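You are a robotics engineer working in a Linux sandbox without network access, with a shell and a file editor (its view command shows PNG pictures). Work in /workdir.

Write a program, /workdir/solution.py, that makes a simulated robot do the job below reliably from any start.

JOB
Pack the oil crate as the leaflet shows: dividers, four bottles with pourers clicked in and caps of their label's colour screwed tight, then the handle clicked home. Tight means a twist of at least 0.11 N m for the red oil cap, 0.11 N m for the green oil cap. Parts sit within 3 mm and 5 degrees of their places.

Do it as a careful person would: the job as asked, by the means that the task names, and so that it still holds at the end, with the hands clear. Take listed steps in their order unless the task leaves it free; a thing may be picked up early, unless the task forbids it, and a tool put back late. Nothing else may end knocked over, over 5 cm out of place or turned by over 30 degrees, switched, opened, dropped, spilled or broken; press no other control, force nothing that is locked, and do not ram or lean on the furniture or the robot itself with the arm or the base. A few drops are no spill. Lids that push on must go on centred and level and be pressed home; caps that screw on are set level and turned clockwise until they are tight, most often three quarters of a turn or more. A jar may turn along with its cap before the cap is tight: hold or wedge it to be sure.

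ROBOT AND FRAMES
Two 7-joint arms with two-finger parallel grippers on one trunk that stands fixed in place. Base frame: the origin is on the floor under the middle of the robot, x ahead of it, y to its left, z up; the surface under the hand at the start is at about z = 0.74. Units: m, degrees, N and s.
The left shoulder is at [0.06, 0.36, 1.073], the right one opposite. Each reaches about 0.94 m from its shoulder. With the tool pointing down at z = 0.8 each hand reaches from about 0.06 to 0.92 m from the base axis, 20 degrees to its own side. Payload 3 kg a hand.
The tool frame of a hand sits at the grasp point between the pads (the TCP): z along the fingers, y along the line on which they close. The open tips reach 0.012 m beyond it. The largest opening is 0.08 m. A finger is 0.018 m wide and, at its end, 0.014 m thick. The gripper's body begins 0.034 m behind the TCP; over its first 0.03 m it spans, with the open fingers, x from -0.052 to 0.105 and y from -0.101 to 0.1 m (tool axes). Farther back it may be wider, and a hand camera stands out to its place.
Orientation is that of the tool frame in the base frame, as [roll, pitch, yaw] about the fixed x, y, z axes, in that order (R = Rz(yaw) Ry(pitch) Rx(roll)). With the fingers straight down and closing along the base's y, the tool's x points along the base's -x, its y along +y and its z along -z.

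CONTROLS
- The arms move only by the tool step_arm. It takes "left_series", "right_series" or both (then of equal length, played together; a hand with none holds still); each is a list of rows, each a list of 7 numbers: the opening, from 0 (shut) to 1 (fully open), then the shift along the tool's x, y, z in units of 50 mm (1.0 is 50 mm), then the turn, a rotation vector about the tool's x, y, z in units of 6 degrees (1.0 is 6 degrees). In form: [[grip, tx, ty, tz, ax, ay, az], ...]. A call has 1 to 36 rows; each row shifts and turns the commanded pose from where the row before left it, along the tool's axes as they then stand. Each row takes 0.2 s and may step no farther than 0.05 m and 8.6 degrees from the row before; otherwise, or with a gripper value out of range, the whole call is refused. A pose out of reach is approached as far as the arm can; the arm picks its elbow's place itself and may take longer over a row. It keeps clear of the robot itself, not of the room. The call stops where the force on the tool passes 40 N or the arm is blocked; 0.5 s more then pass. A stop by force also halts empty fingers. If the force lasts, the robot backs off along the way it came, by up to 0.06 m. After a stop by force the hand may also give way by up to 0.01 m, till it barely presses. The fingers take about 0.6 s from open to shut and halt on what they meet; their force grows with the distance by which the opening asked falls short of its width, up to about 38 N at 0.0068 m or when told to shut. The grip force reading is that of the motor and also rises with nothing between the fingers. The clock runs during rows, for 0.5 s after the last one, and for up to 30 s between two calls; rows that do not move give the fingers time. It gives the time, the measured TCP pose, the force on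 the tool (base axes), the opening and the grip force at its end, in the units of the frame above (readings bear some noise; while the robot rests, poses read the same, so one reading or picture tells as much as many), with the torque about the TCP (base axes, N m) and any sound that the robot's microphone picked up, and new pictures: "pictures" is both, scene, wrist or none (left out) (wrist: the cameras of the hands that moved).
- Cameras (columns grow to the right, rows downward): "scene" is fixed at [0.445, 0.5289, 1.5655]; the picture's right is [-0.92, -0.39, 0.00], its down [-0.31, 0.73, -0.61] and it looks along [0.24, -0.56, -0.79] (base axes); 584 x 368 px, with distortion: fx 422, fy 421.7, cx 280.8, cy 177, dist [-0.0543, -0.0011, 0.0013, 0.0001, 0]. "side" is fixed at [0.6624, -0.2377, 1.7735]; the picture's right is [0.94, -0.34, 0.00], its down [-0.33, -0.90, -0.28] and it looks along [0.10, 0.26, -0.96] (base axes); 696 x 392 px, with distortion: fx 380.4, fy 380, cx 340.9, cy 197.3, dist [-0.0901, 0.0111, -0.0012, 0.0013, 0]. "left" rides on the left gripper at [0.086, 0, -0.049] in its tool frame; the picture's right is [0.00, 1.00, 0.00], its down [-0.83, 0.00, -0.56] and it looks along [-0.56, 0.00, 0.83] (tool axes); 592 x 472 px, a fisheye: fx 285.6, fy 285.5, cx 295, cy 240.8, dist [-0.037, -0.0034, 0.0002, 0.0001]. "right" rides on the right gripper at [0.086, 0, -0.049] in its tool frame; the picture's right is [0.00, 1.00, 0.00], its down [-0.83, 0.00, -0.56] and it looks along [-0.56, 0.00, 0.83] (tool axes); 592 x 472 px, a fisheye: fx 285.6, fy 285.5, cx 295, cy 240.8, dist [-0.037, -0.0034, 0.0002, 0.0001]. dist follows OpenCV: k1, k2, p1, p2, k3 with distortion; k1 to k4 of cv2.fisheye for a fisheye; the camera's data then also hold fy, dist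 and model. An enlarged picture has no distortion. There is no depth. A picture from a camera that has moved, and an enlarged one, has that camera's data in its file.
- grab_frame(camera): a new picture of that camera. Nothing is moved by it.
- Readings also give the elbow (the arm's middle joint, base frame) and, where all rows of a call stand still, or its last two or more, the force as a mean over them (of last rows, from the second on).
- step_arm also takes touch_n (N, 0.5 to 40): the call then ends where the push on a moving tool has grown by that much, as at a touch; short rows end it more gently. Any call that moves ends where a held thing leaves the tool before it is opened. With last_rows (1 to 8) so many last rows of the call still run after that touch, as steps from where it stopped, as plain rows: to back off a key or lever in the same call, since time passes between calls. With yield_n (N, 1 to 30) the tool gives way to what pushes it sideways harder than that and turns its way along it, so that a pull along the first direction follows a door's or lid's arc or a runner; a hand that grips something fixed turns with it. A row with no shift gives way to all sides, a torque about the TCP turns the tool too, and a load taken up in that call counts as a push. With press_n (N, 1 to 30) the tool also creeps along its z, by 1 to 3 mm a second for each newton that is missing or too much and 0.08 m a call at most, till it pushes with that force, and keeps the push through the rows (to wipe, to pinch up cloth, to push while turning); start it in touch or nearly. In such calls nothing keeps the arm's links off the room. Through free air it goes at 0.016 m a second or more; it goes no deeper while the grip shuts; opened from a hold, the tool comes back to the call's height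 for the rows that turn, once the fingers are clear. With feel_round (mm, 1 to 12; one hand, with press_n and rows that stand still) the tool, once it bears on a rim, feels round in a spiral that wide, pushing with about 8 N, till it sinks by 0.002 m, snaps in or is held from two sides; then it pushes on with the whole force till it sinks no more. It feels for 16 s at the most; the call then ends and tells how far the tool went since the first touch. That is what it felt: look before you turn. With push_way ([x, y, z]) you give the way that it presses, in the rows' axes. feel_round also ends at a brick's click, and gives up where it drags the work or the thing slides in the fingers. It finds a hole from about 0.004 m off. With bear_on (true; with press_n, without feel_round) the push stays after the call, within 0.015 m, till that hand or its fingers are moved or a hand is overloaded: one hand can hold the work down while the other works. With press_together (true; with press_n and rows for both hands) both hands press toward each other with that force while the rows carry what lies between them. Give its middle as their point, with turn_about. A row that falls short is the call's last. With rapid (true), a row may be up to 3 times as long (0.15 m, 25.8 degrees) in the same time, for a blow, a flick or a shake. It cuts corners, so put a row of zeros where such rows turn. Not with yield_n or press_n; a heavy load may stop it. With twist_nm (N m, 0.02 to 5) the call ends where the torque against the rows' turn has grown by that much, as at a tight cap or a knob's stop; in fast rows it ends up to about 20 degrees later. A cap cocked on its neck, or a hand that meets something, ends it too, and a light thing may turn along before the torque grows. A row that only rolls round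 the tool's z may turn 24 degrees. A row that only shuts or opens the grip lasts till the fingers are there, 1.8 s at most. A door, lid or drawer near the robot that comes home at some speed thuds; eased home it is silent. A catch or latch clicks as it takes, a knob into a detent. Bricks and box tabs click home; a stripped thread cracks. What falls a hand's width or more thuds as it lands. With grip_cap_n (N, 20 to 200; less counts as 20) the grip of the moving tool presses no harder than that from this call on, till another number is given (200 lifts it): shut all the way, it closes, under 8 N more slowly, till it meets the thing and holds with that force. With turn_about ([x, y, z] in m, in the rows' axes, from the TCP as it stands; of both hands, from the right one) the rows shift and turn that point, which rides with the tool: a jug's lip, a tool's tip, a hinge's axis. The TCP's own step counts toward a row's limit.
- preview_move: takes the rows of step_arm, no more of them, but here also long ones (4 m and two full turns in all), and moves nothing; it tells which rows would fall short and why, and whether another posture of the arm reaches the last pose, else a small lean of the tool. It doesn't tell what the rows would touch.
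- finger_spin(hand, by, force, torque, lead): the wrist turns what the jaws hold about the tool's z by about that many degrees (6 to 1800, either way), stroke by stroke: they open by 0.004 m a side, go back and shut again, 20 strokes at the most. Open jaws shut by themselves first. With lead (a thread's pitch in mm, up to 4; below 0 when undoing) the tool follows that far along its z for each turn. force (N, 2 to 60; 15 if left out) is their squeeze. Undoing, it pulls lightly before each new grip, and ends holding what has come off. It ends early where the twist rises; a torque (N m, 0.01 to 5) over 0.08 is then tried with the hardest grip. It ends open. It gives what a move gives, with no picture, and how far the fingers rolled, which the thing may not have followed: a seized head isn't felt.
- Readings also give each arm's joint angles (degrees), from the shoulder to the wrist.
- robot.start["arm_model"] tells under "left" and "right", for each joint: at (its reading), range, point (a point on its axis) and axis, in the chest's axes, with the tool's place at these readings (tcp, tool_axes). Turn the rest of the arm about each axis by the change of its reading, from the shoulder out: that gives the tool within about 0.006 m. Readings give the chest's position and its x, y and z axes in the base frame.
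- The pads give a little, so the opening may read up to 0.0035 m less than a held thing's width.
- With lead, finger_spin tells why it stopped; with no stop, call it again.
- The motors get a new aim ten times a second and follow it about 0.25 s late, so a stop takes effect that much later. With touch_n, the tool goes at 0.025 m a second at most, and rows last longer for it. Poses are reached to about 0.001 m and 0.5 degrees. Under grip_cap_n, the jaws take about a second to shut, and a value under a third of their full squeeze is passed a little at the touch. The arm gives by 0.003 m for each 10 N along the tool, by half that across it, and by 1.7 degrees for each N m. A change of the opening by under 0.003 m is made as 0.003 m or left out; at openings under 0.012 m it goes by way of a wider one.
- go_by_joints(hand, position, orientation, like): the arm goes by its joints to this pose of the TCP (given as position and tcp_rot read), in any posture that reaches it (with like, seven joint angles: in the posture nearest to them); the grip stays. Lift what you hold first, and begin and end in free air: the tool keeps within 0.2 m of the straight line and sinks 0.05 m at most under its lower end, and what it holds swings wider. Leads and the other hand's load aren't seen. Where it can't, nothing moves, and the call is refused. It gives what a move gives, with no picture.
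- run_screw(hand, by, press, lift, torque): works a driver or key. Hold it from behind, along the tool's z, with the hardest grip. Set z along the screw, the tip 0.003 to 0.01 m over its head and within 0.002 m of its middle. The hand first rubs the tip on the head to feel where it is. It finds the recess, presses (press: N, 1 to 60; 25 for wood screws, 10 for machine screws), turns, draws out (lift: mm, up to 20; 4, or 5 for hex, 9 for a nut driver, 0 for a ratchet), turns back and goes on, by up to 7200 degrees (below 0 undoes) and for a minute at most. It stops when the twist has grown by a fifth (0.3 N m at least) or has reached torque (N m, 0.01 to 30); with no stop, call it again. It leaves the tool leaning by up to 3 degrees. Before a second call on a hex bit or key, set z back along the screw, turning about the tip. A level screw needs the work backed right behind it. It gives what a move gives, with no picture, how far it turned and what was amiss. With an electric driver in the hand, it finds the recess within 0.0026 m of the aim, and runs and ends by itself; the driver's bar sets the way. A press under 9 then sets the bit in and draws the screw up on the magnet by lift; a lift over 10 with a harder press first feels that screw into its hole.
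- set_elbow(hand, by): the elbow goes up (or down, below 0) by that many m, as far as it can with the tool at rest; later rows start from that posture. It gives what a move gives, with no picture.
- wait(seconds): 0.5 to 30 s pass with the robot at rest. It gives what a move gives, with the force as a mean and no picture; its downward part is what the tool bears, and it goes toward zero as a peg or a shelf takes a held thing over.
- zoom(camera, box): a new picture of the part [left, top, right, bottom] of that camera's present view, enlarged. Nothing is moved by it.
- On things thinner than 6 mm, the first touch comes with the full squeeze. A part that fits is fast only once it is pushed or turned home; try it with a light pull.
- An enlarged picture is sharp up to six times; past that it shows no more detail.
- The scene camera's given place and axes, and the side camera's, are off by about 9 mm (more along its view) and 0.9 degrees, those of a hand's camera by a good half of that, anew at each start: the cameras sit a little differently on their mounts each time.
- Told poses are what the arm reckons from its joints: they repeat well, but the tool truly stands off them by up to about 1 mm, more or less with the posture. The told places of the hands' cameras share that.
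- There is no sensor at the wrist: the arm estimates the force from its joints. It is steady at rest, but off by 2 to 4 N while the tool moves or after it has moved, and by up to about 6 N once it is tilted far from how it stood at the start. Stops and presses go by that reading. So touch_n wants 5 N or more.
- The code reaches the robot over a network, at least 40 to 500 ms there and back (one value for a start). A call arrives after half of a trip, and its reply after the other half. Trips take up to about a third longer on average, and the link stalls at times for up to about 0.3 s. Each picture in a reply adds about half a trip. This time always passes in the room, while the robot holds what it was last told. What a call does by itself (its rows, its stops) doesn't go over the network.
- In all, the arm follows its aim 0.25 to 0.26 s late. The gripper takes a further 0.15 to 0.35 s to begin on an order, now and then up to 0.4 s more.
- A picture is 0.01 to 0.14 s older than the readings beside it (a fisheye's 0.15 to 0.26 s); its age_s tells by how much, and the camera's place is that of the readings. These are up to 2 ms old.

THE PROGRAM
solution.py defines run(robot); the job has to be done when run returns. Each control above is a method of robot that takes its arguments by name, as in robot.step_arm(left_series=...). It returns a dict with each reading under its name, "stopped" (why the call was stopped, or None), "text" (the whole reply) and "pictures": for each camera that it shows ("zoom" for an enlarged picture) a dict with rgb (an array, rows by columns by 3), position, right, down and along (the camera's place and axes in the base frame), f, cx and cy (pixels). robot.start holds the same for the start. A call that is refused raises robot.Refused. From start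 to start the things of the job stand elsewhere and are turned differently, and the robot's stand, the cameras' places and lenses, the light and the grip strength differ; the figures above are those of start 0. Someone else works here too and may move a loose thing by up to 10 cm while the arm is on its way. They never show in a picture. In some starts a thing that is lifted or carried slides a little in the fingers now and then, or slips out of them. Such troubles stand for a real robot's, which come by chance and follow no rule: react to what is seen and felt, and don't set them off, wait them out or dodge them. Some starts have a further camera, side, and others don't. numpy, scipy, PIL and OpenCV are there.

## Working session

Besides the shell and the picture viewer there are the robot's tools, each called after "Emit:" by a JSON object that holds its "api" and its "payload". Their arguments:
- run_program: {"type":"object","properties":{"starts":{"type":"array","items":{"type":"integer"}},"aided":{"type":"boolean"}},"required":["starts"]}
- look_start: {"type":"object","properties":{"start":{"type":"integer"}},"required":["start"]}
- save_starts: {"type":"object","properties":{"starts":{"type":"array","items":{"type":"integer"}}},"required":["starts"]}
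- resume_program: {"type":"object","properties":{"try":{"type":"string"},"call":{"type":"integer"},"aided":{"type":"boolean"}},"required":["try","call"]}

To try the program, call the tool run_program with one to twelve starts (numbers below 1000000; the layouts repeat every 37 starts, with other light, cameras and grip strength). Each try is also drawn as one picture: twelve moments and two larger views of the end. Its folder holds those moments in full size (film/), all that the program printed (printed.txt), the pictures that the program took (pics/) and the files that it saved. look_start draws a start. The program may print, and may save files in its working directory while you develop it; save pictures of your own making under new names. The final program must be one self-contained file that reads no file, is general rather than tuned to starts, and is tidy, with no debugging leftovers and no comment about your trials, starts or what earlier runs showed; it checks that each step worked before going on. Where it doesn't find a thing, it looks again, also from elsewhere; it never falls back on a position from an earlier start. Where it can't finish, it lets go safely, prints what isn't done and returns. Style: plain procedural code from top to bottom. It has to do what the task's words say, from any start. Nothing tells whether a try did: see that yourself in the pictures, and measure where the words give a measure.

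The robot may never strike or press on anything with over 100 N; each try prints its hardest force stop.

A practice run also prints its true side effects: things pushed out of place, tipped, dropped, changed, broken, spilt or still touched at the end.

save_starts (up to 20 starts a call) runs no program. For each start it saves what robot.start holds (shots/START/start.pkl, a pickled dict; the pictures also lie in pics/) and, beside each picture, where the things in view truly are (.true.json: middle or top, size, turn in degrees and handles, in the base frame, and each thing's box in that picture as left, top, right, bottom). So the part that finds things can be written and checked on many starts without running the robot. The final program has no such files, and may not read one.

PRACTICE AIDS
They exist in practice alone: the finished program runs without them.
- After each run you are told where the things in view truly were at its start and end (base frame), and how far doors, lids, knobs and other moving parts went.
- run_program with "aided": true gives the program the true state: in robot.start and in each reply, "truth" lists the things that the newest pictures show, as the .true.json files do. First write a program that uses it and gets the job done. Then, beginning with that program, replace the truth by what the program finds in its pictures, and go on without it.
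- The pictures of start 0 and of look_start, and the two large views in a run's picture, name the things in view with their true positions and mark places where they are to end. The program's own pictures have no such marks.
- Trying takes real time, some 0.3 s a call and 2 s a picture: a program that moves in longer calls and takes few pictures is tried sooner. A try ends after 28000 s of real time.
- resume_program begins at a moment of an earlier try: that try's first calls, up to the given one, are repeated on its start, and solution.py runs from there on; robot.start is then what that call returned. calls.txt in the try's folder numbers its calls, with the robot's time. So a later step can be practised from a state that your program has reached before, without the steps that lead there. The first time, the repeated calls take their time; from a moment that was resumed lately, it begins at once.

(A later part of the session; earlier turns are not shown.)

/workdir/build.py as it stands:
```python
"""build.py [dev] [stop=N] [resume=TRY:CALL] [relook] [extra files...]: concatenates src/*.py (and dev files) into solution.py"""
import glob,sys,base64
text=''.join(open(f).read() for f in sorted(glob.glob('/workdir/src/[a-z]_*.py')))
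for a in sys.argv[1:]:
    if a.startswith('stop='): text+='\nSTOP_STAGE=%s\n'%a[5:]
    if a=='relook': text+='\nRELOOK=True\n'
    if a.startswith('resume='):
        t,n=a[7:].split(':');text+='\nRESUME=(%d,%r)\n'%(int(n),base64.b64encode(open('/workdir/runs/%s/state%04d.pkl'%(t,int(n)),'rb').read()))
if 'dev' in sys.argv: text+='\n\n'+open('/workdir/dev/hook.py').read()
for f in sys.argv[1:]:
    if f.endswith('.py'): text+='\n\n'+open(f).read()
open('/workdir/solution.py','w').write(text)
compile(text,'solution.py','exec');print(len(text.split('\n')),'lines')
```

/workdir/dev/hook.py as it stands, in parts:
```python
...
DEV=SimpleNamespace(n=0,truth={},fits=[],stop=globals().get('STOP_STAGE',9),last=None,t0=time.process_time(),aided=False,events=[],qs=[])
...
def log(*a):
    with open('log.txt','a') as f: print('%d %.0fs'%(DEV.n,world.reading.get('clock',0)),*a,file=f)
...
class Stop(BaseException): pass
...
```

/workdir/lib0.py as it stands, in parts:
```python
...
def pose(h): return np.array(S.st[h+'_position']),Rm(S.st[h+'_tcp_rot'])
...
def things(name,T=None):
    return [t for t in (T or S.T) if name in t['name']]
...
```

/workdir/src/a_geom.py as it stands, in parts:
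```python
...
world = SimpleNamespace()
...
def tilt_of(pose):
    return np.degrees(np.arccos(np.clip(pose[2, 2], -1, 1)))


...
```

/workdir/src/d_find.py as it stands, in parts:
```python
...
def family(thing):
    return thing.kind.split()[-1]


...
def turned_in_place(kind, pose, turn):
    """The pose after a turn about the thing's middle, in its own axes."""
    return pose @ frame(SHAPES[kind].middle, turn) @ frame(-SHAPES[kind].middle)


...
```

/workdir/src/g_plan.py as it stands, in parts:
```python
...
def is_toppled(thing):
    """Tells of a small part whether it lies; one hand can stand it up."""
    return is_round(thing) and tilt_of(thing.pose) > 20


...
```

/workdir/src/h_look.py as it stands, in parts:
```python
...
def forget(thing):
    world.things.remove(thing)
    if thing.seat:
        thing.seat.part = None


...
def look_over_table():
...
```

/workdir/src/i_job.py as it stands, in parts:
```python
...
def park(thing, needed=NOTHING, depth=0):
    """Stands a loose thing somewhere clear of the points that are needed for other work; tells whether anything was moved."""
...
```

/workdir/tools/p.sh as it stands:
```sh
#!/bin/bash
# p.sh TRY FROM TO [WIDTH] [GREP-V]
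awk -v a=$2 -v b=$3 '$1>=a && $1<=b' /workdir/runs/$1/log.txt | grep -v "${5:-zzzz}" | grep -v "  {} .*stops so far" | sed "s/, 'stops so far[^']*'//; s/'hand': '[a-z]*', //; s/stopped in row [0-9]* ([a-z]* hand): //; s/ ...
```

```bash
cd /workdir; grep "TAKE\|INSPECT\|STOCK\|EASE\|HOME\|width\|grip " runs/051_start71/log.txt | cut -c1-150 | head -30; cat tools/sm.py; python build.py dev
```

```text
316 768s STOCK missing [] []
316 768s TAKE right green cap [0.713, -0.038, 0.9] yaw 82 lean 0 -> seat [0.713, -0.036, 0.891] yaw 82 lean 0 cost 0.9
323 787s   width 0.031 J r [17.1, 43.5, 12.2, 80.2, -10.2, 57.4, -50.5]
342 888s   HOME green cap True [-0.4  0.   0. ] ([0.678, -0.035], 128.0)
342 888s TAKE right red cap [0.623, -0.147, 0.768] yaw 90 lean 7 -> seat [0.642, -0.031, 0.892] yaw 82 lean 7 cost 5.7
347 897s   width 0.031 J r [1.5, 39.1, 17.6, 115.4, -9.9, 25.0, -65.8]
351 902s   grip red cap True q 0.69 n 130 wide 0.76 change [ 0.  -0.  -0.5] [ 0.1 -0.1  0. ] err [ 1.1 -0.6  0.7] yaw 0.0 tilt 0.3/0
353 908s   EASE red cap True h 10.4 J r [8.2, 32.3, 22.5, 103.1, -8.9, 43.1, -48.5] wiggles []
357 912s   HOME red cap False [-0.7 -0.8 10.6] ([0.678, -0.035], 128.0)
357 912s TAKE right red cap [0.64, -0.032, 0.901] yaw 82 lean 0 -> seat [0.641, -0.031, 0.89] yaw 82 lean 0 cost 0.9
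362 920s   width 0.0314 J r [11.9, 33.2, 20.0, 99.5, -14.0, 49.6, -43.6]
394 1044s   HOME red cap True [ 1.7 -0.7  0. ] ([0.682, -0.034], 132.0)
394 1044s TAKE right handle [0.83, -0.325, 0.895] yaw 90 lean 0 -> seat [0.682, -0.034, 0.925] yaw 132 lean 0 cost 0.1
399 1054s   width 0.0128 J r [-5.9, 54.0, 13.9, 62.6, -12.3, 64.8, -82.3]
403 1061s   grip handle True q 0.44 n 300 wide 0.44 change [-0.2 -0.3  0.5] [0.2 0.5 0.3] err [ 0.9 -0.1 -0.2] yaw -0.3 tilt 0.7/0
408 1070s   EASE handle True h 0.8 J r [7.8, 38.5, 24.8, 87.8, -17.5, 58.1, -94.7] wiggles []
414 1079s   HOME handle True [-0.3  0.6  0. ] ([0.682, -0.034], 132.0)
"""sm.py RUN: one-glance summary of the tries of a run"""
import sys,glob,re
for d in sorted(glob.glob('/workdir/runs/%s_*'%sys.argv[1])):
    try: L=open(d+'/log.txt').read().split('\n')
    except OSError: continue
    out=[]
    for l in L:
        m=re.match(r'(\d+) (\d+)s\s+(.*)',l)
        if not m:
            if 'Error' in l: out.append(l[:150])
            continue
        n,t,x=m.groups()
        if x.startswith('VERDICT'): out.append(re.sub(r"'[a-z ]* OUT',? ?",'',x)[:150]+' out%d'%x.count('OUT'))
        elif x.startswith(('TROUBLE','cannot','TRUTH','FORCED','SLIDE','PASS')): out.append(n+' '+x[:110])
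        elif x.startswith('EASE') and ('False' in x or not x.endswith('[]')): out.append(n+' '+re.sub(r'J . \[.*?\]','',x)[:70])
        elif x.startswith('HOME') and 'False' in x: out.append(n+' '+x[:60])
        elif x.startswith('STOCK') and not x.startswith('STOCK missing [] []'): out.append(n+' '+x[:130])
        elif x.startswith('INSPECT'): out.append(n+' '+x[:100])
        elif x.startswith('grip'):
            c=re.search(r'change \[(.*?)\] \[(.*?)\]',x);a,b=[[abs(float(v)) for v in g.split()] for g in c.groups()]
            if max(a)>3.5 or max(b)>3: out.append(n+' '+x[:120])
        elif 'go_by_joints' in x: out.append(n+' J'+x[0])
        elif 'heard' in x and 'snap' not in x: out.append(n+' '+x[x.index('heard')-1:][:60])
    print(d.split('/')[-1],t+'s:',' | '.join(re.sub(r'\s+',' ',o) for o in out)[:int(sys.argv[2]) if sys.argv[2:] else 900])
2464 lines
```

Emit:
{"api": "run_program", "payload": {"starts": [74,75,80,83,84,85,86,102,103,109], "aided": true}}

```text
start 74: the program ran to its end; ended at 1056 s after 426 calls; force stops 0; side effects: none; picture: runs/052_start74/film.png
truly, at the start (base frame, m): oil gift crate middle [0.769, 0.006, 0.773], turned 13.0 degrees; slotted divider middle [0.845, 0.235, 0.773], turned -90.0 degrees; slotted divider middle [0.89, 0.235, 0.773], turned -90.0 degrees; sesame oil bottle middle [0.794, 0.297, 0.809], turned -57.0 degrees; sesame oil bottle middle [0.782, -0.293, 0.809], turned -61.0 degrees; perilla oil bottle middle [0.796, 0.209, 0.809], turned 26.0 degrees; perilla oil bottle middle [0.768, -0.216, 0.809], turned -88.0 degrees; oil pourer middle [0.697, 0.311, 0.756], turned 63.0 degrees; red oil cap middle [0.731, 0.143, 0.76], turned -2.0 degrees; oil pourer middle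 [0.669, -0.283, 0.756], turned 30.0 degrees; red oil cap middle [0.687, -0.188, 0.76], turned 29.0 degrees; oil pourer middle [0.606, 0.212, 0.751], turned 109.0 degrees; green oil cap middle [0.647, 0.305, 0.76], turned -5.0 degrees; oil pourer middle [0.698, -0.24, 0.756], turned -88.0 degrees; green oil cap middle [0.695, -0.347, 0.76], turned 168.0 degrees; crate handle middle [0.879, -0.263, 0.825], turned -88.0 degrees
truly, at the end (base frame, m): oil gift crate middle [0.69, 0.006, 0.773], turned 16.0 degrees; slotted divider middle [0.69, 0.006, 0.776], turned -164.0 degrees; slotted divider middle [0.69, 0.006, 0.776], turned -74.0 degrees; sesame oil bottle middle [0.658, 0.025, 0.812], turned -165.0 degrees; sesame oil bottle middle [0.708, 0.039, 0.812], turned 17.0 degrees; perilla oil bottle middle [0.723, -0.013, 0.812], turned 16.0 degrees; perilla oil bottle middle [0.672, -0.027, 0.812], turned -162.0 degrees; red oil cap middle [0.658, 0.025, 0.879], turned -32.0 degrees; red oil cap middle [0.708, 0.039, 0.879], turned 12.0 degrees; green oil cap middle [0.672, -0.027, 0.879], turned -33.0 degrees; green oil cap middle [0.723, -0.013, 0.879], turned 169.0 degrees; crate handle middle [0.69, 0.006, 0.856], turned -164.0 degrees
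The crate is packed.
VERDICT 14 []

start 75: the program ran to its end; ended at 1098 s after 430 calls; force stops 0; side effects: none; picture: runs/052_start75/film.png
truly, at the start (base frame, m): oil gift crate middle [0.775, -0.036, 0.773], turned 8.0 degrees; slotted divider middle [0.845, 0.235, 0.773], turned -90.0 degrees; slotted divider middle [0.89, 0.235, 0.773], turned -90.0 degrees; sesame oil bottle middle [0.791, 0.284, 0.809], turned -55.0 degrees; sesame oil bottle middle [0.806, -0.286, 0.809], turned 61.0 degrees; perilla oil bottle middle [0.792, 0.179, 0.809], turned 33.0 degrees; perilla oil bottle middle [0.801, -0.182, 0.809], turned 46.0 degrees; oil pourer middle [0.7, 0.263, 0.756], turned -90.0 degrees; red oil cap middle [0.654, 0.2, 0.76], turned 135.0 degrees; oil pourer middle [0.695, -0.287, 0.756], turned -89.0 degrees; red oil cap middle [0.663, -0.175, 0.76], turned -89.0 degrees; oil pourer middle [0.719, 0.182, 0.756], turned -169.0 degrees; green oil cap middle [0.603, 0.269, 0.755], turned -14.0 degrees; oil pourer middle [0.694, -0.231, 0.756], turned -89.0 degrees; green oil cap middle [0.811, -0.42, 0.755], turned 86.0 degrees; crate handle middle [0.875, -0.254, 0.825], turned -89.0 degrees
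truly, at the end (base frame, m): oil gift crate middle [0.689, -0.017, 0.773], turned 9.0 degrees; slotted divider middle [0.689, -0.016, 0.776], turned 9.0 degrees; slotted divider middle [0.688, -0.016, 0.776], turned -81.0 degrees; sesame oil bottle middle [0.712, 0.014, 0.812], turned 9.0 degrees; sesame oil bottle middle [0.658, 0.006, 0.812], turned -169.0 degrees; perilla oil bottle middle [0.667, -0.046, 0.812], turned 10.0 degrees; perilla oil bottle middle [0.719, -0.038, 0.812], turned -169.0 degrees; red oil cap middle [0.658, 0.006, 0.879], turned 102.0 degrees; red oil cap middle [0.712, 0.014, 0.879], turned -86.0 degrees; green oil cap middle [0.719, -0.038, 0.879], turned -35.0 degrees; green oil cap middle [0.667, -0.046, 0.879], turned 51.0 degrees; crate handle middle [0.689, -0.017, 0.856], turned -170.0 degrees
Trouble: the pourer isn't where it was.
The crate is packed.
VERDICT 15 []

start 80: the program ran to its end; ended at 1322 s after 460 calls; force stops 0; side effects: none; picture: runs/052_start80/film.png
truly, at the start (base frame, m): oil gift crate middle [0.732, -0.173, 0.773], turned 56.0 degrees; slotted divider middle [0.795, 0.085, 0.773], turned -90.0 degrees; slotted divider middle [0.84, 0.085, 0.773], turned -90.0 degrees; sesame oil bottle middle [0.745, 0.148, 0.809], turned 28.0 degrees; sesame oil bottle middle [0.738, -0.484, 0.809], turned -169.0 degrees; perilla oil bottle middle [0.688, 0.012, 0.809], turned -120.0 degrees; perilla oil bottle middle [0.733, -0.368, 0.809], turned 162.0 degrees; oil pourer middle [0.621, 0.137, 0.756], turned 25.0 degrees; red oil cap middle [0.601, 0.053, 0.76], turned -144.0 degrees; oil pourer middle [0.729, -0.427, 0.756], turned 178.0 degrees; red oil cap middle [0.649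, -0.358, 0.76], turned -6.0 degrees; oil pourer middle [0.537, -0.022, 0.75], turned -138.0 degrees; green oil cap middle [0.595, 0.192, 0.76], turned -128.0 degrees; oil pourer middle [0.662, -0.451, 0.756], turned 132.0 degrees; green oil cap middle [0.559, -0.336, 0.755], turned 142.0 degrees; crate handle middle [0.833, -0.436, 0.825], turned -92.0 degrees
truly, at the end (base frame, m): oil gift crate middle [0.611, -0.12, 0.773], turned 15.0 degrees; slotted divider middle [0.611, -0.12, 0.776], turned -165.0 degrees; slotted divider middle [0.611, -0.12, 0.776], turned -75.0 degrees; sesame oil bottle middle [0.63, -0.088, 0.812], turned 17.0 degrees; sesame oil bottle middle [0.579, -0.1, 0.812], turned -165.0 degrees; perilla oil bottle middle [0.592, -0.152, 0.812], turned -165.0 degrees; perilla oil bottle middle [0.643, -0.139, 0.812], turned -165.0 degrees; red oil cap middle [0.63, -0.088, 0.879], turned -141.0 degrees; red oil cap middle [0.579, -0.1, 0.879], turned -6.0 degrees; green oil cap middle [0.592, -0.152, 0.879], turned -82.0 degrees; green oil cap middle [0.643, -0.139, 0.879], turned -170.0 degrees; crate handle middle [0.611, -0.12, 0.856], turned -166.0 degrees; handle tray middle [0.728, -0.433, 0.752], turned -92.0 degrees
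Trouble: the crate isn't where it was.
The crate is packed.
VERDICT 16 []

start 83: the program ran to its end; ended at 1138 s after 429 calls; force stops 0; side effects: none; picture: runs/052_start83/film.png
truly, at the start (base frame, m): oil gift crate middle [0.764, 0.02, 0.773], turned -60.0 degrees; slotted divider middle [0.841, 0.279, 0.773], turned -88.0 degrees; slotted divider middle [0.886, 0.28, 0.773], turned -88.0 degrees; sesame oil bottle middle [0.779, 0.314, 0.809], turned 141.0 degrees; sesame oil bottle middle [0.77, -0.275, 0.809], turned -90.0 degrees; perilla oil bottle middle [0.795, 0.227, 0.809], turned -118.0 degrees; perilla oil bottle middle [0.754, -0.141, 0.809], turned 152.0 degrees; oil pourer middle [0.642, 0.43, 0.751], turned 68.0 degrees; red oil cap middle [0.715, 0.212, 0.76], turned -38.0 degrees; oil pourer middle [0.685, -0.266, 0.756], turned -60.0 degrees; red oil cap middle [0.769, -0.211, 0.76], turned -24.0 degrees; oil pourer middle [0.632, 0.244, 0.756], turned -92.0 degrees; green oil cap middle [0.698, 0.301, 0.76], turned 10.0 degrees; oil pourer middle [0.7, -0.197, 0.756], turned -90.0 degrees; green oil cap middle [0.605, -0.087, 0.755], turned -1.0 degrees; crate handle middle [0.88, -0.225, 0.825], turned -90.0 degrees
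truly, at the end (base frame, m): oil gift crate middle [0.692, 0.001, 0.773], turned -55.0 degrees; slotted divider middle [0.692, 0.001, 0.776], turned -55.0 degrees; slotted divider middle [0.692, 0.002, 0.776], turned -145.0 degrees; sesame oil bottle middle [0.655, 0.008, 0.812], turned 127.0 degrees; sesame oil bottle middle [0.685, -0.035, 0.812], turned -55.0 degrees; perilla oil bottle middle [0.699, 0.039, 0.812], turned -55.0 degrees; perilla oil bottle middle [0.73, -0.005, 0.812], turned 126.0 degrees; red oil cap middle [0.685, -0.035, 0.879], turned -60.0 degrees; red oil cap middle [0.655, 0.008, 0.879], turned 57.0 degrees; green oil cap middle [0.699, 0.039, 0.879], turned -23.0 degrees; green oil cap middle [0.73, -0.005, 0.879], turned 66.0 degrees; crate handle middle [0.692, 0.001, 0.856], turned -55.0 degrees
Trouble: the red bottle slipped out of the left hand.
The crate is packed.
VERDICT 16 []

start 84: the program ran to its end; ended at 1081 s after 434 calls; force stops 0; side effects: none; picture: runs/052_start84/film.png
truly, at the start (base frame, m): oil gift crate middle [0.775, -0.071, 0.773], turned 10.0 degrees; slotted divider middle [0.795, 0.185, 0.773], turned -90.0 degrees; slotted divider middle [0.84, 0.185, 0.773], turned -90.0 degrees; sesame oil bottle middle [0.732, 0.2, 0.809], turned -171.0 degrees; sesame oil bottle middle [0.622, -0.151, 0.804], turned -167.0 degrees; perilla oil bottle middle [0.741, 0.098, 0.809], turned -1.0 degrees; perilla oil bottle middle [0.745, -0.352, 0.809], turned 68.0 degrees; oil pourer middle [0.573, 0.039, 0.751], turned 100.0 degrees; red oil cap middle [0.664, 0.078, 0.76], turned 161.0 degrees; oil pourer middle [0.68, -0.365, 0.756], turned -12.0 degrees; red oil cap middle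 [0.661, -0.259, 0.76], turned -112.0 degrees; oil pourer middle [0.531, 0.145, 0.75], turned -95.0 degrees; green oil cap middle [0.668, 0.259, 0.76], turned 65.0 degrees; oil pourer middle [0.738, -0.259, 0.756], turned 87.0 degrees; green oil cap middle [0.6, -0.446, 0.76], turned -156.0 degrees; crate handle middle [0.833, -0.346, 0.825], turned -89.0 degrees
truly, at the end (base frame, m): oil gift crate middle [0.678, -0.028, 0.773], turned 1.0 degrees; sesame oil bottle middle [0.704, -0.001, 0.812], turned -177.0 degrees; sesame oil bottle middle [0.652, -0.001, 0.812], turned -179.0 degrees; perilla oil bottle middle [0.652, -0.055, 0.812], turned 2.0 degrees; perilla oil bottle middle [0.706, -0.055, 0.812], turned -179.0 degrees; red oil cap middle [0.704, -0.001, 0.879], turned 123.0 degrees; red oil cap middle [0.652, -0.001, 0.879], turned -157.0 degrees; green oil cap middle [0.652, -0.055, 0.879], turned 82.0 degrees; green oil cap middle [0.706, -0.055, 0.879], turned -110.0 degrees; crate handle middle [0.678, -0.028, 0.856], turned -179.0 degrees
Trouble: the pourer isn't where it was.
The crate is packed.
VERDICT 14 []

start 85: the program ran to its end; ended at 1170 s after 435 calls; force stops 0; side effects: none; picture: runs/052_start85/film.png
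truly, at the start (base frame, m): oil gift crate middle [0.793, -0.088, 0.773], turned -161.0 degrees; slotted divider middle [0.845, 0.185, 0.773], turned -90.0 degrees; slotted divider middle [0.89, 0.185, 0.773], turned -90.0 degrees; sesame oil bottle middle [0.789, 0.281, 0.809], turned -48.0 degrees; sesame oil bottle middle [0.686, -0.313, 0.809], turned 178.0 degrees; perilla oil bottle middle [0.801, 0.195, 0.809], turned -172.0 degrees; perilla oil bottle middle [0.757, -0.25, 0.809], turned 73.0 degrees; oil pourer middle [0.623, 0.328, 0.751], turned -127.0 degrees; red oil cap middle [0.644, 0.102, 0.76], turned -130.0 degrees; oil pourer middle [0.689, -0.257, 0.756], turned -31.0 degrees; red oil cap middle [0.661, -0.065, 0.755], turned 128.0 degrees; oil pourer middle [0.651, 0.193, 0.756], turned -132.0 degrees; green oil cap middle [0.67, 0.27, 0.76], turned -90.0 degrees; oil pourer middle [0.742, -0.331, 0.756], turned 147.0 degrees; green oil cap middle [0.652, -0.416, 0.76], turned -92.0 degrees; crate handle middle [0.865, -0.339, 0.825], turned -92.0 degrees
truly, at the end (base frame, m): oil gift crate middle [0.683, -0.028, 0.773], turned 167.0 degrees; slotted divider middle [0.683, -0.027, 0.776], turned -13.0 degrees; slotted divider middle [0.683, -0.028, 0.776], turned -103.0 degrees; sesame oil bottle middle [0.663, 0.004, 0.812], turned -14.0 degrees; sesame oil bottle middle [0.714, -0.008, 0.812], turned 167.0 degrees; perilla oil bottle middle [0.703, -0.06, 0.812], turned 167.0 degrees; perilla oil bottle middle [0.651, -0.048, 0.812], turned 170.0 degrees; red oil cap middle [0.714, -0.008, 0.879], turned -128.0 degrees; red oil cap middle [0.663, 0.004, 0.879], turned 30.0 degrees; green oil cap middle [0.703, -0.06, 0.879],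 turned -89.0 degrees; green oil cap middle [0.651, -0.048, 0.879], turned -27.0 degrees; crate handle middle [0.683, -0.028, 0.856], turned 168.0 degrees
The crate is packed.
VERDICT 16 []

start 86: the program ran to its end; ended at 1081 s after 393 calls; force stops 0; side effects: none; picture: runs/052_start86/film.png
truly, at the start (base frame, m): oil gift crate middle [0.705, -0.019, 0.773], turned -17.0 degrees; slotted divider middle [0.846, 0.23, 0.773], turned -90.0 degrees; slotted divider middle [0.891, 0.23, 0.773], turned -90.0 degrees; sesame oil bottle middle [0.752, 0.303, 0.809], turned -10.0 degrees; sesame oil bottle middle [0.764, -0.316, 0.809], turned -89.0 degrees; perilla oil bottle middle [0.772, 0.167, 0.809], turned 98.0 degrees; perilla oil bottle middle [0.79, -0.179, 0.809], turned -108.0 degrees; oil pourer middle [0.674, 0.286, 0.756], turned -72.0 degrees; red oil cap middle [0.598, 0.136, 0.755], turned -1.0 degrees; oil pourer middle [0.683, -0.238, 0.756], turned -140.0 degrees; red oil cap middle [0.662, -0.183, 0.76], turned -89.0 degrees; oil pourer middle [0.646, 0.231, 0.756], turned -39.0 degrees; green oil cap middle [0.603, 0.297, 0.755], turned -22.0 degrees; oil pourer middle [0.777, -0.241, 0.756], turned 86.0 degrees; green oil cap middle [0.692, -0.36, 0.76], turned -121.0 degrees; crate handle middle [0.873, -0.265, 0.825], turned -89.0 degrees
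truly, at the end (base frame, m): oil gift crate middle [0.708, -0.023, 0.773], turned -12.0 degrees; slotted divider middle [0.708, -0.023, 0.776], turned -12.0 degrees; slotted divider middle [0.707, -0.023, 0.776], turned -102.0 degrees; sesame oil bottle middle [0.727, -0.054, 0.812], turned -13.0 degrees; sesame oil bottle middle [0.676, -0.042, 0.812], turned -12.0 degrees; perilla oil bottle middle [0.687, 0.009, 0.812], turned 169.0 degrees; perilla oil bottle middle [0.74, -0.003, 0.812], turned 168.0 degrees; red oil cap middle [0.676, -0.042, 0.879], turned -103.0 degrees; red oil cap middle [0.727, -0.054, 0.879], turned -56.0 degrees; green oil cap middle [0.74, -0.003, 0.879], turned -19.0 degrees; green oil cap middle [0.687, 0.009, 0.879], turned -87.0 degrees; crate handle middle [0.708, -0.023, 0.856], turned 168.0 degrees
The crate is packed.
VERDICT 16 []

start 102: the program ran to its end; ended at 1251 s after 435 calls; force stops 0; side effects: none; picture: runs/052_start102/film.png
truly, at the start (base frame, m): oil gift crate middle [0.783, -0.089, 0.773], turned 87.0 degrees; slotted divider middle [0.845, 0.185, 0.773], turned -90.0 degrees; slotted divider middle [0.89, 0.185, 0.773], turned -90.0 degrees; sesame oil bottle middle [0.766, 0.218, 0.809], turned -9.0 degrees; sesame oil bottle middle [0.8, -0.379, 0.809], turned -171.0 degrees; perilla oil bottle middle [0.766, 0.09, 0.809], turned -85.0 degrees; perilla oil bottle middle [0.744, -0.261, 0.809], turned -12.0 degrees; oil pourer middle [0.639, 0.25, 0.756], turned -68.0 degrees; red oil cap middle [0.693, 0.076, 0.76], turned 97.0 degrees; oil pourer middle [0.686, -0.268, 0.756], turned -170.0 degrees; red oil cap middle [0.672, -0.113, 0.755], turned -169.0 degrees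; oil pourer middle [0.701, 0.143, 0.756], turned -6.0 degrees; green oil cap middle [0.698, 0.263, 0.76], turned -69.0 degrees; oil pourer middle [0.668, -0.175, 0.751], turned 154.0 degrees; green oil cap middle [0.701, -0.436, 0.76], turned -3.0 degrees; crate handle middle [0.882, -0.355, 0.825], turned -92.0 degrees
truly, at the end (base frame, m): oil gift crate middle [0.664, -0.033, 0.773], turned 76.0 degrees; slotted divider middle [0.665, -0.033, 0.776], turned -104.0 degrees; slotted divider middle [0.665, -0.032, 0.776], turned -14.0 degrees; sesame oil bottle middle [0.645, 0.0, 0.812], turned -105.0 degrees; sesame oil bottle middle [0.632, -0.052, 0.812], turned -102.0 degrees; perilla oil bottle middle [0.683, -0.066, 0.812], turned -104.0 degrees; perilla oil bottle middle [0.697, -0.013, 0.812], turned 76.0 degrees; red oil cap middle [0.632, -0.052, 0.879], turned 145.0 degrees; red oil cap middle [0.645, 0.0, 0.879], turned -121.0 degrees; green oil cap middle [0.697, -0.013, 0.879], turned -51.0 degrees; green oil cap middle [0.683, -0.066, 0.879], turned 29.0 degrees; crate handle middle [0.664, -0.033, 0.856], turned -104.0 degrees
The crate is packed.
VERDICT 16 []

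start 103: the program ran to its end; ended at 1153 s after 466 calls; force stops 0; side effects: none; picture: runs/052_start103/film.png
truly, at the start (base frame, m): oil gift crate middle [0.793, -0.095, 0.773], turned -92.0 degrees; slotted divider middle [0.845, 0.135, 0.773], turned -90.0 degrees; slotted divider middle [0.89, 0.135, 0.773], turned -90.0 degrees; sesame oil bottle middle [0.754, 0.172, 0.809], turned -12.0 degrees; sesame oil bottle middle [0.794, -0.42, 0.809], turned -79.0 degrees; perilla oil bottle middle [0.757, 0.057, 0.809], turned 39.0 degrees; perilla oil bottle middle [0.799, -0.306, 0.809], turned -179.0 degrees; oil pourer middle [0.791, 0.282, 0.751], turned 132.0 degrees; red oil cap middle [0.603, 0.075, 0.755], turned 65.0 degrees; oil pourer middle [0.695, -0.416, 0.756], turned -78.0 degrees; red oil cap middle [0.66, -0.183, 0.755], turned 41.0 degrees; oil pourer middle [0.637, 0.139, 0.756], turned 99.0 degrees; green oil cap middle [0.604, 0.272, 0.755], turned -124.0 degrees; oil pourer middle [0.668, -0.32, 0.756], turned -171.0 degrees; green oil cap middle [0.64, -0.375, 0.76], turned 166.0 degrees; crate handle middle [0.87, -0.358, 0.825], turned -91.0 degrees
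truly, at the end (base frame, m): oil gift crate middle [0.659, -0.071, 0.773], turned -91.0 degrees; slotted divider middle [0.659, -0.072, 0.776], turned -91.0 degrees; slotted divider middle [0.659, -0.072, 0.776], turned -1.0 degrees; sesame oil bottle middle [0.631, -0.097, 0.812], turned -91.0 degrees; sesame oil bottle middle [0.633, -0.045, 0.812], turned -89.0 degrees; perilla oil bottle middle [0.686, -0.046, 0.812], turned 89.0 degrees; perilla oil bottle middle [0.685, -0.099, 0.812], turned -89.0 degrees; red oil cap middle [0.631, -0.097, 0.879], turned -27.0 degrees; red oil cap middle [0.633, -0.045, 0.879], turned 20.0 degrees; green oil cap middle [0.686, -0.046, 0.879], turned -124.0 degrees; green oil cap middle [0.685, -0.099, 0.879], turned -149.0 degrees; crate handle middle [0.659, -0.071, 0.856], turned -91.0 degrees
The crate is packed.
VERDICT 15 []

start 109: the program ran to its end; ended at 1006 s after 399 calls; force stops 0; side effects: none; picture: runs/052_start109/film.png
truly, at the start (base frame, m): oil gift crate middle [0.781, -0.119, 0.773], turned 62.0 degrees; slotted divider middle [0.845, 0.135, 0.773], turned -90.0 degrees; slotted divider middle [0.89, 0.134, 0.773], turned -90.0 degrees; sesame oil bottle middle [0.756, 0.233, 0.809], turned 104.0 degrees; sesame oil bottle middle [0.743, -0.41, 0.809], turned 70.0 degrees; perilla oil bottle middle [0.757, 0.065, 0.809], turned 37.0 degrees; perilla oil bottle middle [0.751, -0.288, 0.809], turned 50.0 degrees; oil pourer middle [0.727, 0.15, 0.756], turned 9.0 degrees; red oil cap middle [0.663, 0.037, 0.76], turned -112.0 degrees; oil pourer middle [0.663, -0.413, 0.756], turned -27.0 degrees; red oil cap middle [0.66, -0.297, 0.76], turned 157.0 degrees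; oil pourer middle [0.663, 0.115, 0.756], turned -96.0 degrees; green oil cap middle [0.67, 0.22, 0.76], turned -90.0 degrees; oil pourer middle [0.662, -0.205, 0.751], turned -39.0 degrees; green oil cap middle [0.711, -0.472, 0.76], turned -107.0 degrees; crate handle middle [0.88, -0.375, 0.825], turned -90.0 degrees
truly, at the end (base frame, m): oil gift crate middle [0.648, -0.077, 0.773], turned 92.0 degrees; slotted divider middle [0.649, -0.077, 0.776], turned -88.0 degrees; slotted divider middle [0.648, -0.077, 0.776], turned 2.0 degrees; sesame oil bottle middle [0.622, -0.052, 0.812], turned 92.0 degrees; sesame oil bottle middle [0.622, -0.105, 0.812], turned 92.0 degrees; perilla oil bottle middle [0.676, -0.104, 0.812], turned 93.0 degrees; perilla oil bottle middle [0.674, -0.049, 0.812], turned 94.0 degrees; red oil cap middle [0.622, -0.105, 0.879], turned -139.0 degrees; red oil cap middle [0.622, -0.052, 0.879], turned 159.0 degrees; green oil cap middle [0.674, -0.049, 0.879], turned -71.0 degrees; green oil cap middle [0.676, -0.104, 0.879], turned -147.0 degrees; crate handle middle [0.648, -0.077, 0.856], turned -88.0 degrees
The crate is packed.
VERDICT 16 []
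```

```bash
cd /workdir; python tools/sm.py 052 500; cat > dev/x12.py <<'E'
# turns a cap upside down first, then lets the program cope
_w12=work_on
def work_on(seats):
    if not getattr(DEV,'flipped',0):
        DEV.flipped=1
        caps=[t for t in world.things if family(t)=='cap'];c=min(caps,key=lambda t:t.pose[0,3]);kind=c.kind
        for _ in range(3):
            c.pose=turned_in_place(kind,c.pose,(180,0,0))
            if not is_toppled(c): break
            log('FORCED flip',tilt_of(c.pose));park(c);c=world.things[-1]
            if c.kind!=kind: c=[t for t in world.things if t.kind==kind and is_toppled(t)][0]
        forget(c);look_over_table();return
    if not any(map(is_toppled,world.things)): raise Stop()
    _w12(seats)
E
python build.py dev dev/x12.py
```

```text
052_start102 1248s: 39 Jr | 383 HOME red cap False [-1. 0.3 10.3] ([0.666, -0.037], 73.0) | VERDICT 16 [] out0
052_start103 1152s: 96 Jr | 121 EASE divider True h -0.0 wiggles ['0.8511>3.8'] | 157 EASE green bottle True h 1.7 wiggles ['0.9246>2.4'] | 189 grip red bottle True q 0.45 n 320 wide 0.65 change [-0.8 0.4 7.3] [-0.2 0.9 -0.2] err [0.1 0.1 0.8] yaw 0.8 tilt 0.9/ | 415 HOME red cap False [-0.2 -1.4 10.7] ([0.654, -0.074], -94.0) | 454 EASE handle True h 1.5 wiggles ['0.9480>4.8'] | VERDICT 15 [] out0
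052_start109 1006s: 38 Jr | VERDICT 16 [] out0
052_start74 1055s: 66 Jr | VERDICT 14 [] out0
052_start75 1097s: 53 Jr | 167 grip green bottle True q 0.44 n 324 wide 0.76 change [0.1 0.1 6.5] [-0.3 -0.3 -0.4] err [ 0.2 -0.7 0.5] yaw 0.4 tilt 0. | 178 TROUBLE the pourer isn't where it was | VERDICT 15 [] out0
052_start80 1319s: 7 STOCK missing [] [('pourer', [0.536, -0.022, 0.751], 64)] | 10 INSPECT pourer [0.536, -0.022, 0.751] q 0.71 err [-0.5 0.1 0.7] yaw 0.0 tilt 112.0/112 | 26 INSPECT pourer [0.557, -0.09, 0.751] q 0.71 err [-0.6 1. 0.4] yaw 0.0 tilt 64.0/64 | 40 INSPECT pourer [0.559, -0.093, 0.752] q 0.79 err [0. 0.6 0.5] yaw 0.0 tilt 0.0/0 | 42 Jr | 73 Jl | 90 TRUTH crate None off by [-56. 26. 0.] tilt 0 | 90 TROUBLE the crate isn't where it was | 188 grip green bottle True q 0.62 n 348 change [ 0.1 -0.1 4.2] [
052_start83 1137s: 38 Jr | 91 TROUBLE the red bottle slipped out of the left hand | 99 STOCK missing [] [('red bottle', [0.703, 0.374, 0.774], 87)] | 101 Jr | 103 INSPECT red bottle [0.703, 0.373, 0.773] q 0.78 err [-0.8 0.8 0.4] yaw 0.8 tilt 98.9/98 | 156 EASE green bottle True h 1.3 wiggles ['0.9247>1.5'] | 168 PASS red bottle by left w 46.8 | 236 Jr | VERDICT 16 [] out0
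052_start84 1080s: 7 STOCK missing [] [('pourer', [0.531, 0.145, 0.751], 112)] | 10 INSPECT pourer [0.531, 0.145, 0.751] q 0.65 err [ 0. -0.3 0.7] yaw 0.0 tilt 112.0/112 | 23 INSPECT pourer [0.585, 0.382, 0.751] q 0.79 err [ 0.2 -0.2 0.4] yaw 0.0 tilt 64.0/64 | 39 INSPECT pourer [0.58, 0.383, 0.752] q 0.84 err [0.4 0.5 0.5] yaw 0.0 tilt 0.0/0 | 193 TRUTH pourer None off by [-32. -52. 0.] tilt 0 | 194 TROUBLE the pourer isn't where it was | 203 Jr | 382 HOME red cap False [ 1.2 -0.2 10.6] ([0.676, -0.025], -1.0) | 
052_start85 1168s: 9 Jr | 55 Jr | 203 EASE pourer False h 9.3 wiggles ['0.9027>0.3'] | VERDICT 16 [] out0
052_start86 1079s: 55 Jr | VERDICT 16 [] out0
2480 lines
```

Emit:
{"api": "run_program", "payload": {"starts": [71,57,86], "aided": true}}

```text
start 71: the program ran to its end; ended at 212 s after 77 calls; force stops 0; side effects: none; picture: runs/053_start71/film.png
truly, at the start (base frame, m): oil gift crate middle [0.772, -0.06, 0.773], turned 128.0 degrees; slotted divider middle [0.797, 0.202, 0.773], turned -89.0 degrees; slotted divider middle [0.842, 0.203, 0.773], turned -89.0 degrees; sesame oil bottle middle [0.724, 0.277, 0.809], turned -133.0 degrees; sesame oil bottle middle [0.705, -0.366, 0.809], turned 152.0 degrees; perilla oil bottle middle [0.69, 0.158, 0.809], turned -83.0 degrees; perilla oil bottle middle [0.747, -0.272, 0.809], turned 29.0 degrees; oil pourer middle [0.664, 0.306, 0.756], turned -105.0 degrees; red oil cap middle [0.628, 0.127, 0.76], turned 126.0 degrees; oil pourer middle [0.627, -0.308, 0.756], turned -33.0 degrees; red oil cap middle [0.623, -0.146, 0.755], turned -62.0 degrees; oil pourer middle [0.553, 0.116, 0.751], turned 64.0 degrees; green oil cap middle [0.605, 0.261, 0.76], turned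 -6.0 degrees; oil pourer middle [0.672, -0.289, 0.756], turned 0.0 degrees; green oil cap middle [0.553, -0.386, 0.755], turned 89.0 degrees; crate handle middle [0.83, -0.325, 0.825], turned -90.0 degrees
truly, at the end (base frame, m): oil gift crate middle [0.772, -0.06, 0.773], turned 128.0 degrees; slotted divider middle [0.797, 0.202, 0.773], turned -89.0 degrees; slotted divider middle [0.842, 0.203, 0.773], turned -89.0 degrees; sesame oil bottle middle [0.724, 0.277, 0.809], turned -133.0 degrees; sesame oil bottle middle [0.705, -0.366, 0.809], turned 152.0 degrees; perilla oil bottle middle [0.69, 0.158, 0.809], turned -83.0 degrees; perilla oil bottle middle [0.747, -0.272, 0.809], turned 29.0 degrees; oil pourer middle [0.664, 0.306, 0.756], turned -105.0 degrees; red oil cap middle [0.628, 0.127, 0.76], turned 126.0 degrees; oil pourer middle [0.627, -0.308, 0.756], turned -33.0 degrees; red oil cap middle [0.623, -0.146, 0.755], turned -62.0 degrees; oil pourer middle [0.553, 0.116, 0.751], turned 64.0 degrees; green oil cap middle [0.605, 0.261, 0.76], turned -6.0 degrees; oil pourer middle [0.672, -0.289, 0.756], turned 0.0 degrees; green oil cap middle [0.626, -0.528, 0.755], turned 95.0 degrees; crate handle middle [0.83, -0.325, 0.825], turned -90.0 degrees
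VERDICT 16 15

start 57: the program ran to its end; ended at 222 s after 78 calls; force stops 0; side effects: none; picture: runs/053_start57/film.png
truly, at the start (base frame, m): oil gift crate middle [0.611, 0.033, 0.773], turned -73.0 degrees; slotted divider middle [0.745, 0.285, 0.773], turned -90.0 degrees; slotted divider middle [0.79, 0.285, 0.773], turned -90.0 degrees; sesame oil bottle middle [0.668, 0.378, 0.809], turned -88.0 degrees; sesame oil bottle middle [0.592, -0.256, 0.809], turned 147.0 degrees; perilla oil bottle middle [0.676, 0.26, 0.809], turned 145.0 degrees; perilla oil bottle middle [0.662, -0.129, 0.809], turned -98.0 degrees; oil pourer middle [0.6, 0.313, 0.756], turned -90.0 degrees; red oil cap middle [0.582, 0.179, 0.76], turned -50.0 degrees; oil pourer middle [0.677, -0.224, 0.756], turned -104.0 degrees; red oil cap middle [0.57, -0.14, 0.76], turned -90.0 degrees; oil pourer middle [0.544, 0.25, 0.756], turned -147.0 degrees; green oil cap middle [0.503, 0.326, 0.755], turned 65.0 degrees; oil pourer middle [0.578, -0.198, 0.756], turned 103.0 degrees; green oil cap middle [0.665, -0.332, 0.76], turned -120.0 degrees; crate handle middle [0.78, -0.225, 0.825], turned -90.0 degrees
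truly, at the end (base frame, m): oil gift crate middle [0.611, 0.033, 0.773], turned -73.0 degrees; slotted divider middle [0.745, 0.285, 0.773], turned -90.0 degrees; slotted divider middle [0.79, 0.285, 0.773], turned -90.0 degrees; sesame oil bottle middle [0.668, 0.378, 0.809], turned -88.0 degrees; sesame oil bottle middle [0.592, -0.256, 0.809], turned 147.0 degrees; perilla oil bottle middle [0.676, 0.26, 0.809], turned 145.0 degrees; perilla oil bottle middle [0.662, -0.129, 0.809], turned -98.0 degrees; oil pourer middle [0.6, 0.313, 0.756], turned -90.0 degrees; red oil cap middle [0.582, 0.179, 0.76], turned -50.0 degrees; oil pourer middle [0.677, -0.224, 0.756], turned -104.0 degrees; red oil cap middle [0.57, -0.14, 0.76], turned -90.0 degrees; oil pourer middle [0.544, 0.25, 0.756], turned -147.0 degrees; green oil cap middle [0.537, 0.486, 0.755], turned 32.0 degrees; oil pourer middle [0.578, -0.198, 0.756], turned 103.0 degrees; green oil cap middle [0.665, -0.332, 0.76], turned -120.0 degrees; crate handle middle [0.78, -0.225, 0.825], turned -90.0 degrees
VERDICT 16 15

start 86: the program ran to its end; ended at 234 s after 78 calls; force stops 0; side effects: none; picture: runs/053_start86/film.png
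truly, at the start (base frame, m): oil gift crate middle [0.705, -0.019, 0.773], turned -17.0 degrees; slotted divider middle [0.846, 0.23, 0.773], turned -90.0 degrees; slotted divider middle [0.891, 0.23, 0.773], turned -90.0 degrees; sesame oil bottle middle [0.752, 0.303, 0.809], turned -10.0 degrees; sesame oil bottle middle [0.764, -0.316, 0.809], turned -89.0 degrees; perilla oil bottle middle [0.772, 0.167, 0.809], turned 98.0 degrees; perilla oil bottle middle [0.79, -0.179, 0.809], turned -108.0 degrees; oil pourer middle [0.674, 0.286, 0.756], turned -72.0 degrees; red oil cap middle [0.598, 0.136, 0.755], turned -1.0 degrees; oil pourer middle [0.683, -0.238, 0.756], turned -140.0 degrees; red oil cap middle [0.662, -0.183, 0.76], turned -89.0 degrees; oil pourer middle [0.646, 0.231, 0.756], turned -39.0 degrees; green oil cap middle [0.603, 0.297, 0.755], turned -22.0 degrees; oil pourer middle [0.777, -0.241, 0.756], turned 86.0 degrees; green oil cap middle [0.692, -0.36, 0.76], turned -121.0 degrees; crate handle middle [0.873, -0.265, 0.825], turned -89.0 degrees
truly, at the end (base frame, m): oil gift crate middle [0.705, -0.019, 0.773], turned -17.0 degrees; slotted divider middle [0.846, 0.23, 0.773], turned -90.0 degrees; slotted divider middle [0.891, 0.23, 0.773], turned -90.0 degrees; sesame oil bottle middle [0.752, 0.303, 0.809], turned -10.0 degrees; sesame oil bottle middle [0.764, -0.316, 0.809], turned -89.0 degrees; perilla oil bottle middle [0.772, 0.167, 0.809], turned 98.0 degrees; perilla oil bottle middle [0.79, -0.179, 0.809], turned -108.0 degrees; oil pourer middle [0.674, 0.286, 0.756], turned -72.0 degrees; red oil cap middle [0.666, 0.441, 0.755], turned -1.0 degrees; oil pourer middle [0.683, -0.238, 0.756], turned -140.0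 degrees; red oil cap middle [0.662, -0.183, 0.76], turned -89.0 degrees; oil pourer middle [0.646, 0.231, 0.756], turned -39.0 degrees; green oil cap middle [0.603, 0.297, 0.755], turned -22.0 degrees; oil pourer middle [0.777, -0.241, 0.756], turned 86.0 degrees; green oil cap middle [0.692, -0.36, 0.76], turned -121.0 degrees; crate handle middle [0.873, -0.265, 0.825], turned -89.0 degrees
VERDICT 16 15
```

```bash
cd /workdir; for s in 71 57 86; do grep "TAKE\|INSPECT\|STOCK\|TROUBLE\|FORCED\|TOUCH" runs/053_start$s/log.txt | cut -c1-135; echo; done; tools/p.sh 052_start75 170 190 170 | grep -v crate
```

```text
7 18s STOCK missing [] []
7 18s FORCED flip 180.0
9 46s TAKE right green cap [0.55, -0.387, 0.76] yaw -0 lean 27 -> table [0.586, -0.52, 0.762] yaw -40 lean 51 cost 16.8
21 76s INSPECT green cap [0.588, -0.519, 0.756] q 0.83 err [ 0.7 -1.3  0. ] yaw 0.0 tilt 90.0/90
21 76s FORCED flip 90.00000000000001
22 76s TAKE right green cap [0.587, -0.518, 0.759] yaw -39 lean 27 -> table [0.601, -0.53, 0.76] yaw -40 lean 49 cost 3.4
34 103s INSPECT green cap [0.603, -0.533, 0.755] q 0.88 err [ 0.4 -0.6  0. ] yaw 0.0 tilt 180.0/180
41 126s STOCK missing [] [('green cap', [0.603, -0.534, 0.755], 180)]
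45 153s INSPECT green cap [0.603, -0.533, 0.755] q 0.91 err [-0.1 -0.7  0. ] yaw 0.0 tilt 180.0/180
46 153s TAKE right green cap [0.6, -0.533, 0.76] yaw -0 lean 27 -> table [0.606, -0.526, 0.762] yaw -40 lean 51 cost 16.8
60 183s INSPECT green cap [0.611, -0.525, 0.756] q 0.86 err [ 0.1 -0.9  1. ] yaw 0.0 tilt 90.0/90
61 183s TAKE right green cap [0.61, -0.524, 0.759] yaw -39 lean 27 -> table [0.624, -0.526, 0.76] yaw -40 lean 49 cost 3.4
73 210s INSPECT green cap [0.626, -0.529, 0.755] q 0.83 err [ 0.2 -1.   0. ] yaw 0.0 tilt 0.0/0

7 20s STOCK missing [] []
7 20s FORCED flip 180.0
9 49s TAKE left green cap [0.5, 0.327, 0.76] yaw 0 lean 27 -> table [0.536, 0.48, 0.762] yaw 40 lean 51 cost 16.9
22 85s INSPECT green cap [0.526, 0.48, 0.756] q 0.89 err [-0.1 -0.2  0. ] yaw 0.0 tilt 90.0/90
22 85s FORCED flip 90.00000000000001
23 85s TAKE left green cap [0.525, 0.479, 0.759] yaw 43 lean 27 -> table [0.539, 0.481, 0.76] yaw 40 lean 49 cost 3.4
35 115s INSPECT green cap [0.538, 0.482, 0.755] q 0.96 err [0.  0.4 0. ] yaw 0.0 tilt 180.0/180
42 136s STOCK missing [] [('green cap', [0.536, 0.489, 0.756], 90)]
46 159s INSPECT green cap [0.538, 0.482, 0.755] q 0.94 err [0.1 0.  0. ] yaw 0.0 tilt 180.0/180
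47 159s TAKE left green cap [0.535, 0.482, 0.76] yaw -0 lean 27 -> table [0.542, 0.485, 0.762] yaw 40 lean 51 cost 16.8
60 191s INSPECT green cap [0.545, 0.482, 0.756] q 0.89 err [-0.2  0.5  0. ] yaw 0.0 tilt 90.0/90
61 191s TAKE left green cap [0.544, 0.482, 0.759] yaw 41 lean 27 -> table [0.538, 0.484, 0.76] yaw 40 lean 49 cost 3.4
74 220s INSPECT green cap [0.537, 0.486, 0.755] q 0.88 err [-0.   0.1  0. ] yaw 0.0 tilt 0.0/0

7 21s STOCK missing [] []
7 21s FORCED flip 180.0
9 51s TAKE left red cap [0.595, 0.136, 0.76] yaw 0 lean 27 -> table [0.661, 0.439, 0.762] yaw 40 lean 51 cost 17.1
21 86s INSPECT red cap [0.66, 0.439, 0.756] q 0.88 err [0.  0.2 0. ] yaw 0.0 tilt 90.0/90
21 86s FORCED flip 90.00000000000001
22 86s TAKE left red cap [0.659, 0.438, 0.759] yaw 40 lean 27 -> table [0.663, 0.44, 0.76] yaw 40 lean 49 cost 3.4
34 116s INSPECT red cap [0.667, 0.443, 0.755] q 0.80 err [-0.3  0.2  0. ] yaw 0.0 tilt 180.0/180
43 144s STOCK missing [] [('red cap', [0.667, 0.444, 0.755], 180)]
47 170s INSPECT red cap [0.667, 0.443, 0.755] q 0.79 err [-0.4  0.3  0. ] yaw 0.0 tilt 180.0/180
48 170s TAKE left red cap [0.664, 0.443, 0.76] yaw 0 lean 27 -> table [0.66, 0.436, 0.762] yaw 40 lean 51 cost 17.0
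61 202s INSPECT red cap [0.66, 0.436, 0.756] q 0.89 err [0.1 0.2 0. ] yaw 0.0 tilt 90.0/90
62 202s TAKE left red cap [0.659, 0.435, 0.759] yaw 40 lean 27 -> table [0.663, 0.437, 0.76] yaw 40 lean 49 cost 3.4
74 232s INSPECT red cap [0.666, 0.441, 0.755] q 0.79 err [0.  0.4 0. ] yaw 0.0 tilt 0.0/0

172 366s r {t: 6} [0.7156, -0.0406, 0.8759] [-179.8, -0.5, -37.5] F [0.4, 0.3, -1.7] w 0.0228 ['TOUCH']
172 366s EASE green bottle True h 1.4 J r [11.0, 46.5, 20.0, 80.9, -18.0, 55.4, -107.1] wiggles []
176 370s locate green bottle True q 0.70 n 268 moved [0.3 0.5 1.3] err [ 0.2 -0.1 0.3] yaw -0.0 tilt 0.0/0
176 370s HOME green bottle True [0.3 0.5 0. ] ([0.684, -0.018], 8.0)
176 370s STATE stage 3 cpu 53
176 370s TAKE right pourer [0.695, -0.286, 0.772] yaw 60 lean 0 -> seat [0.715, -0.04, 0.893] yaw 67 lean 0 cost 0.0
178 376s locate pourer False q 0.21 n 111 moved [0. 0. 0.] err [ 1.2 -55.2 0.5] yaw 0.0 tilt 0.0/0
178 376s TROUBLE the pourer isn't where it was
185 398s locate pourer False q 0.00 n 426 moved [0. 0. 0.] err [ 1.2 -55.2 0.5] yaw 0.0 tilt 0.0/0
185 398s STOCK missing [] []
185 398s STATE stage 3 cpu 60
185 398s TAKE left pourer [0.693, 0.182, 0.772] yaw -60 lean 0 -> seat [0.708, 0.011, 0.894] yaw -67 lean 0 cost 0.0
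188 415s locate pourer True q 0.92 n 109 moved [0.2 0.1 0.1] err [-0.2 -0.2 0.6] yaw 0.0 tilt 0.0/0
```

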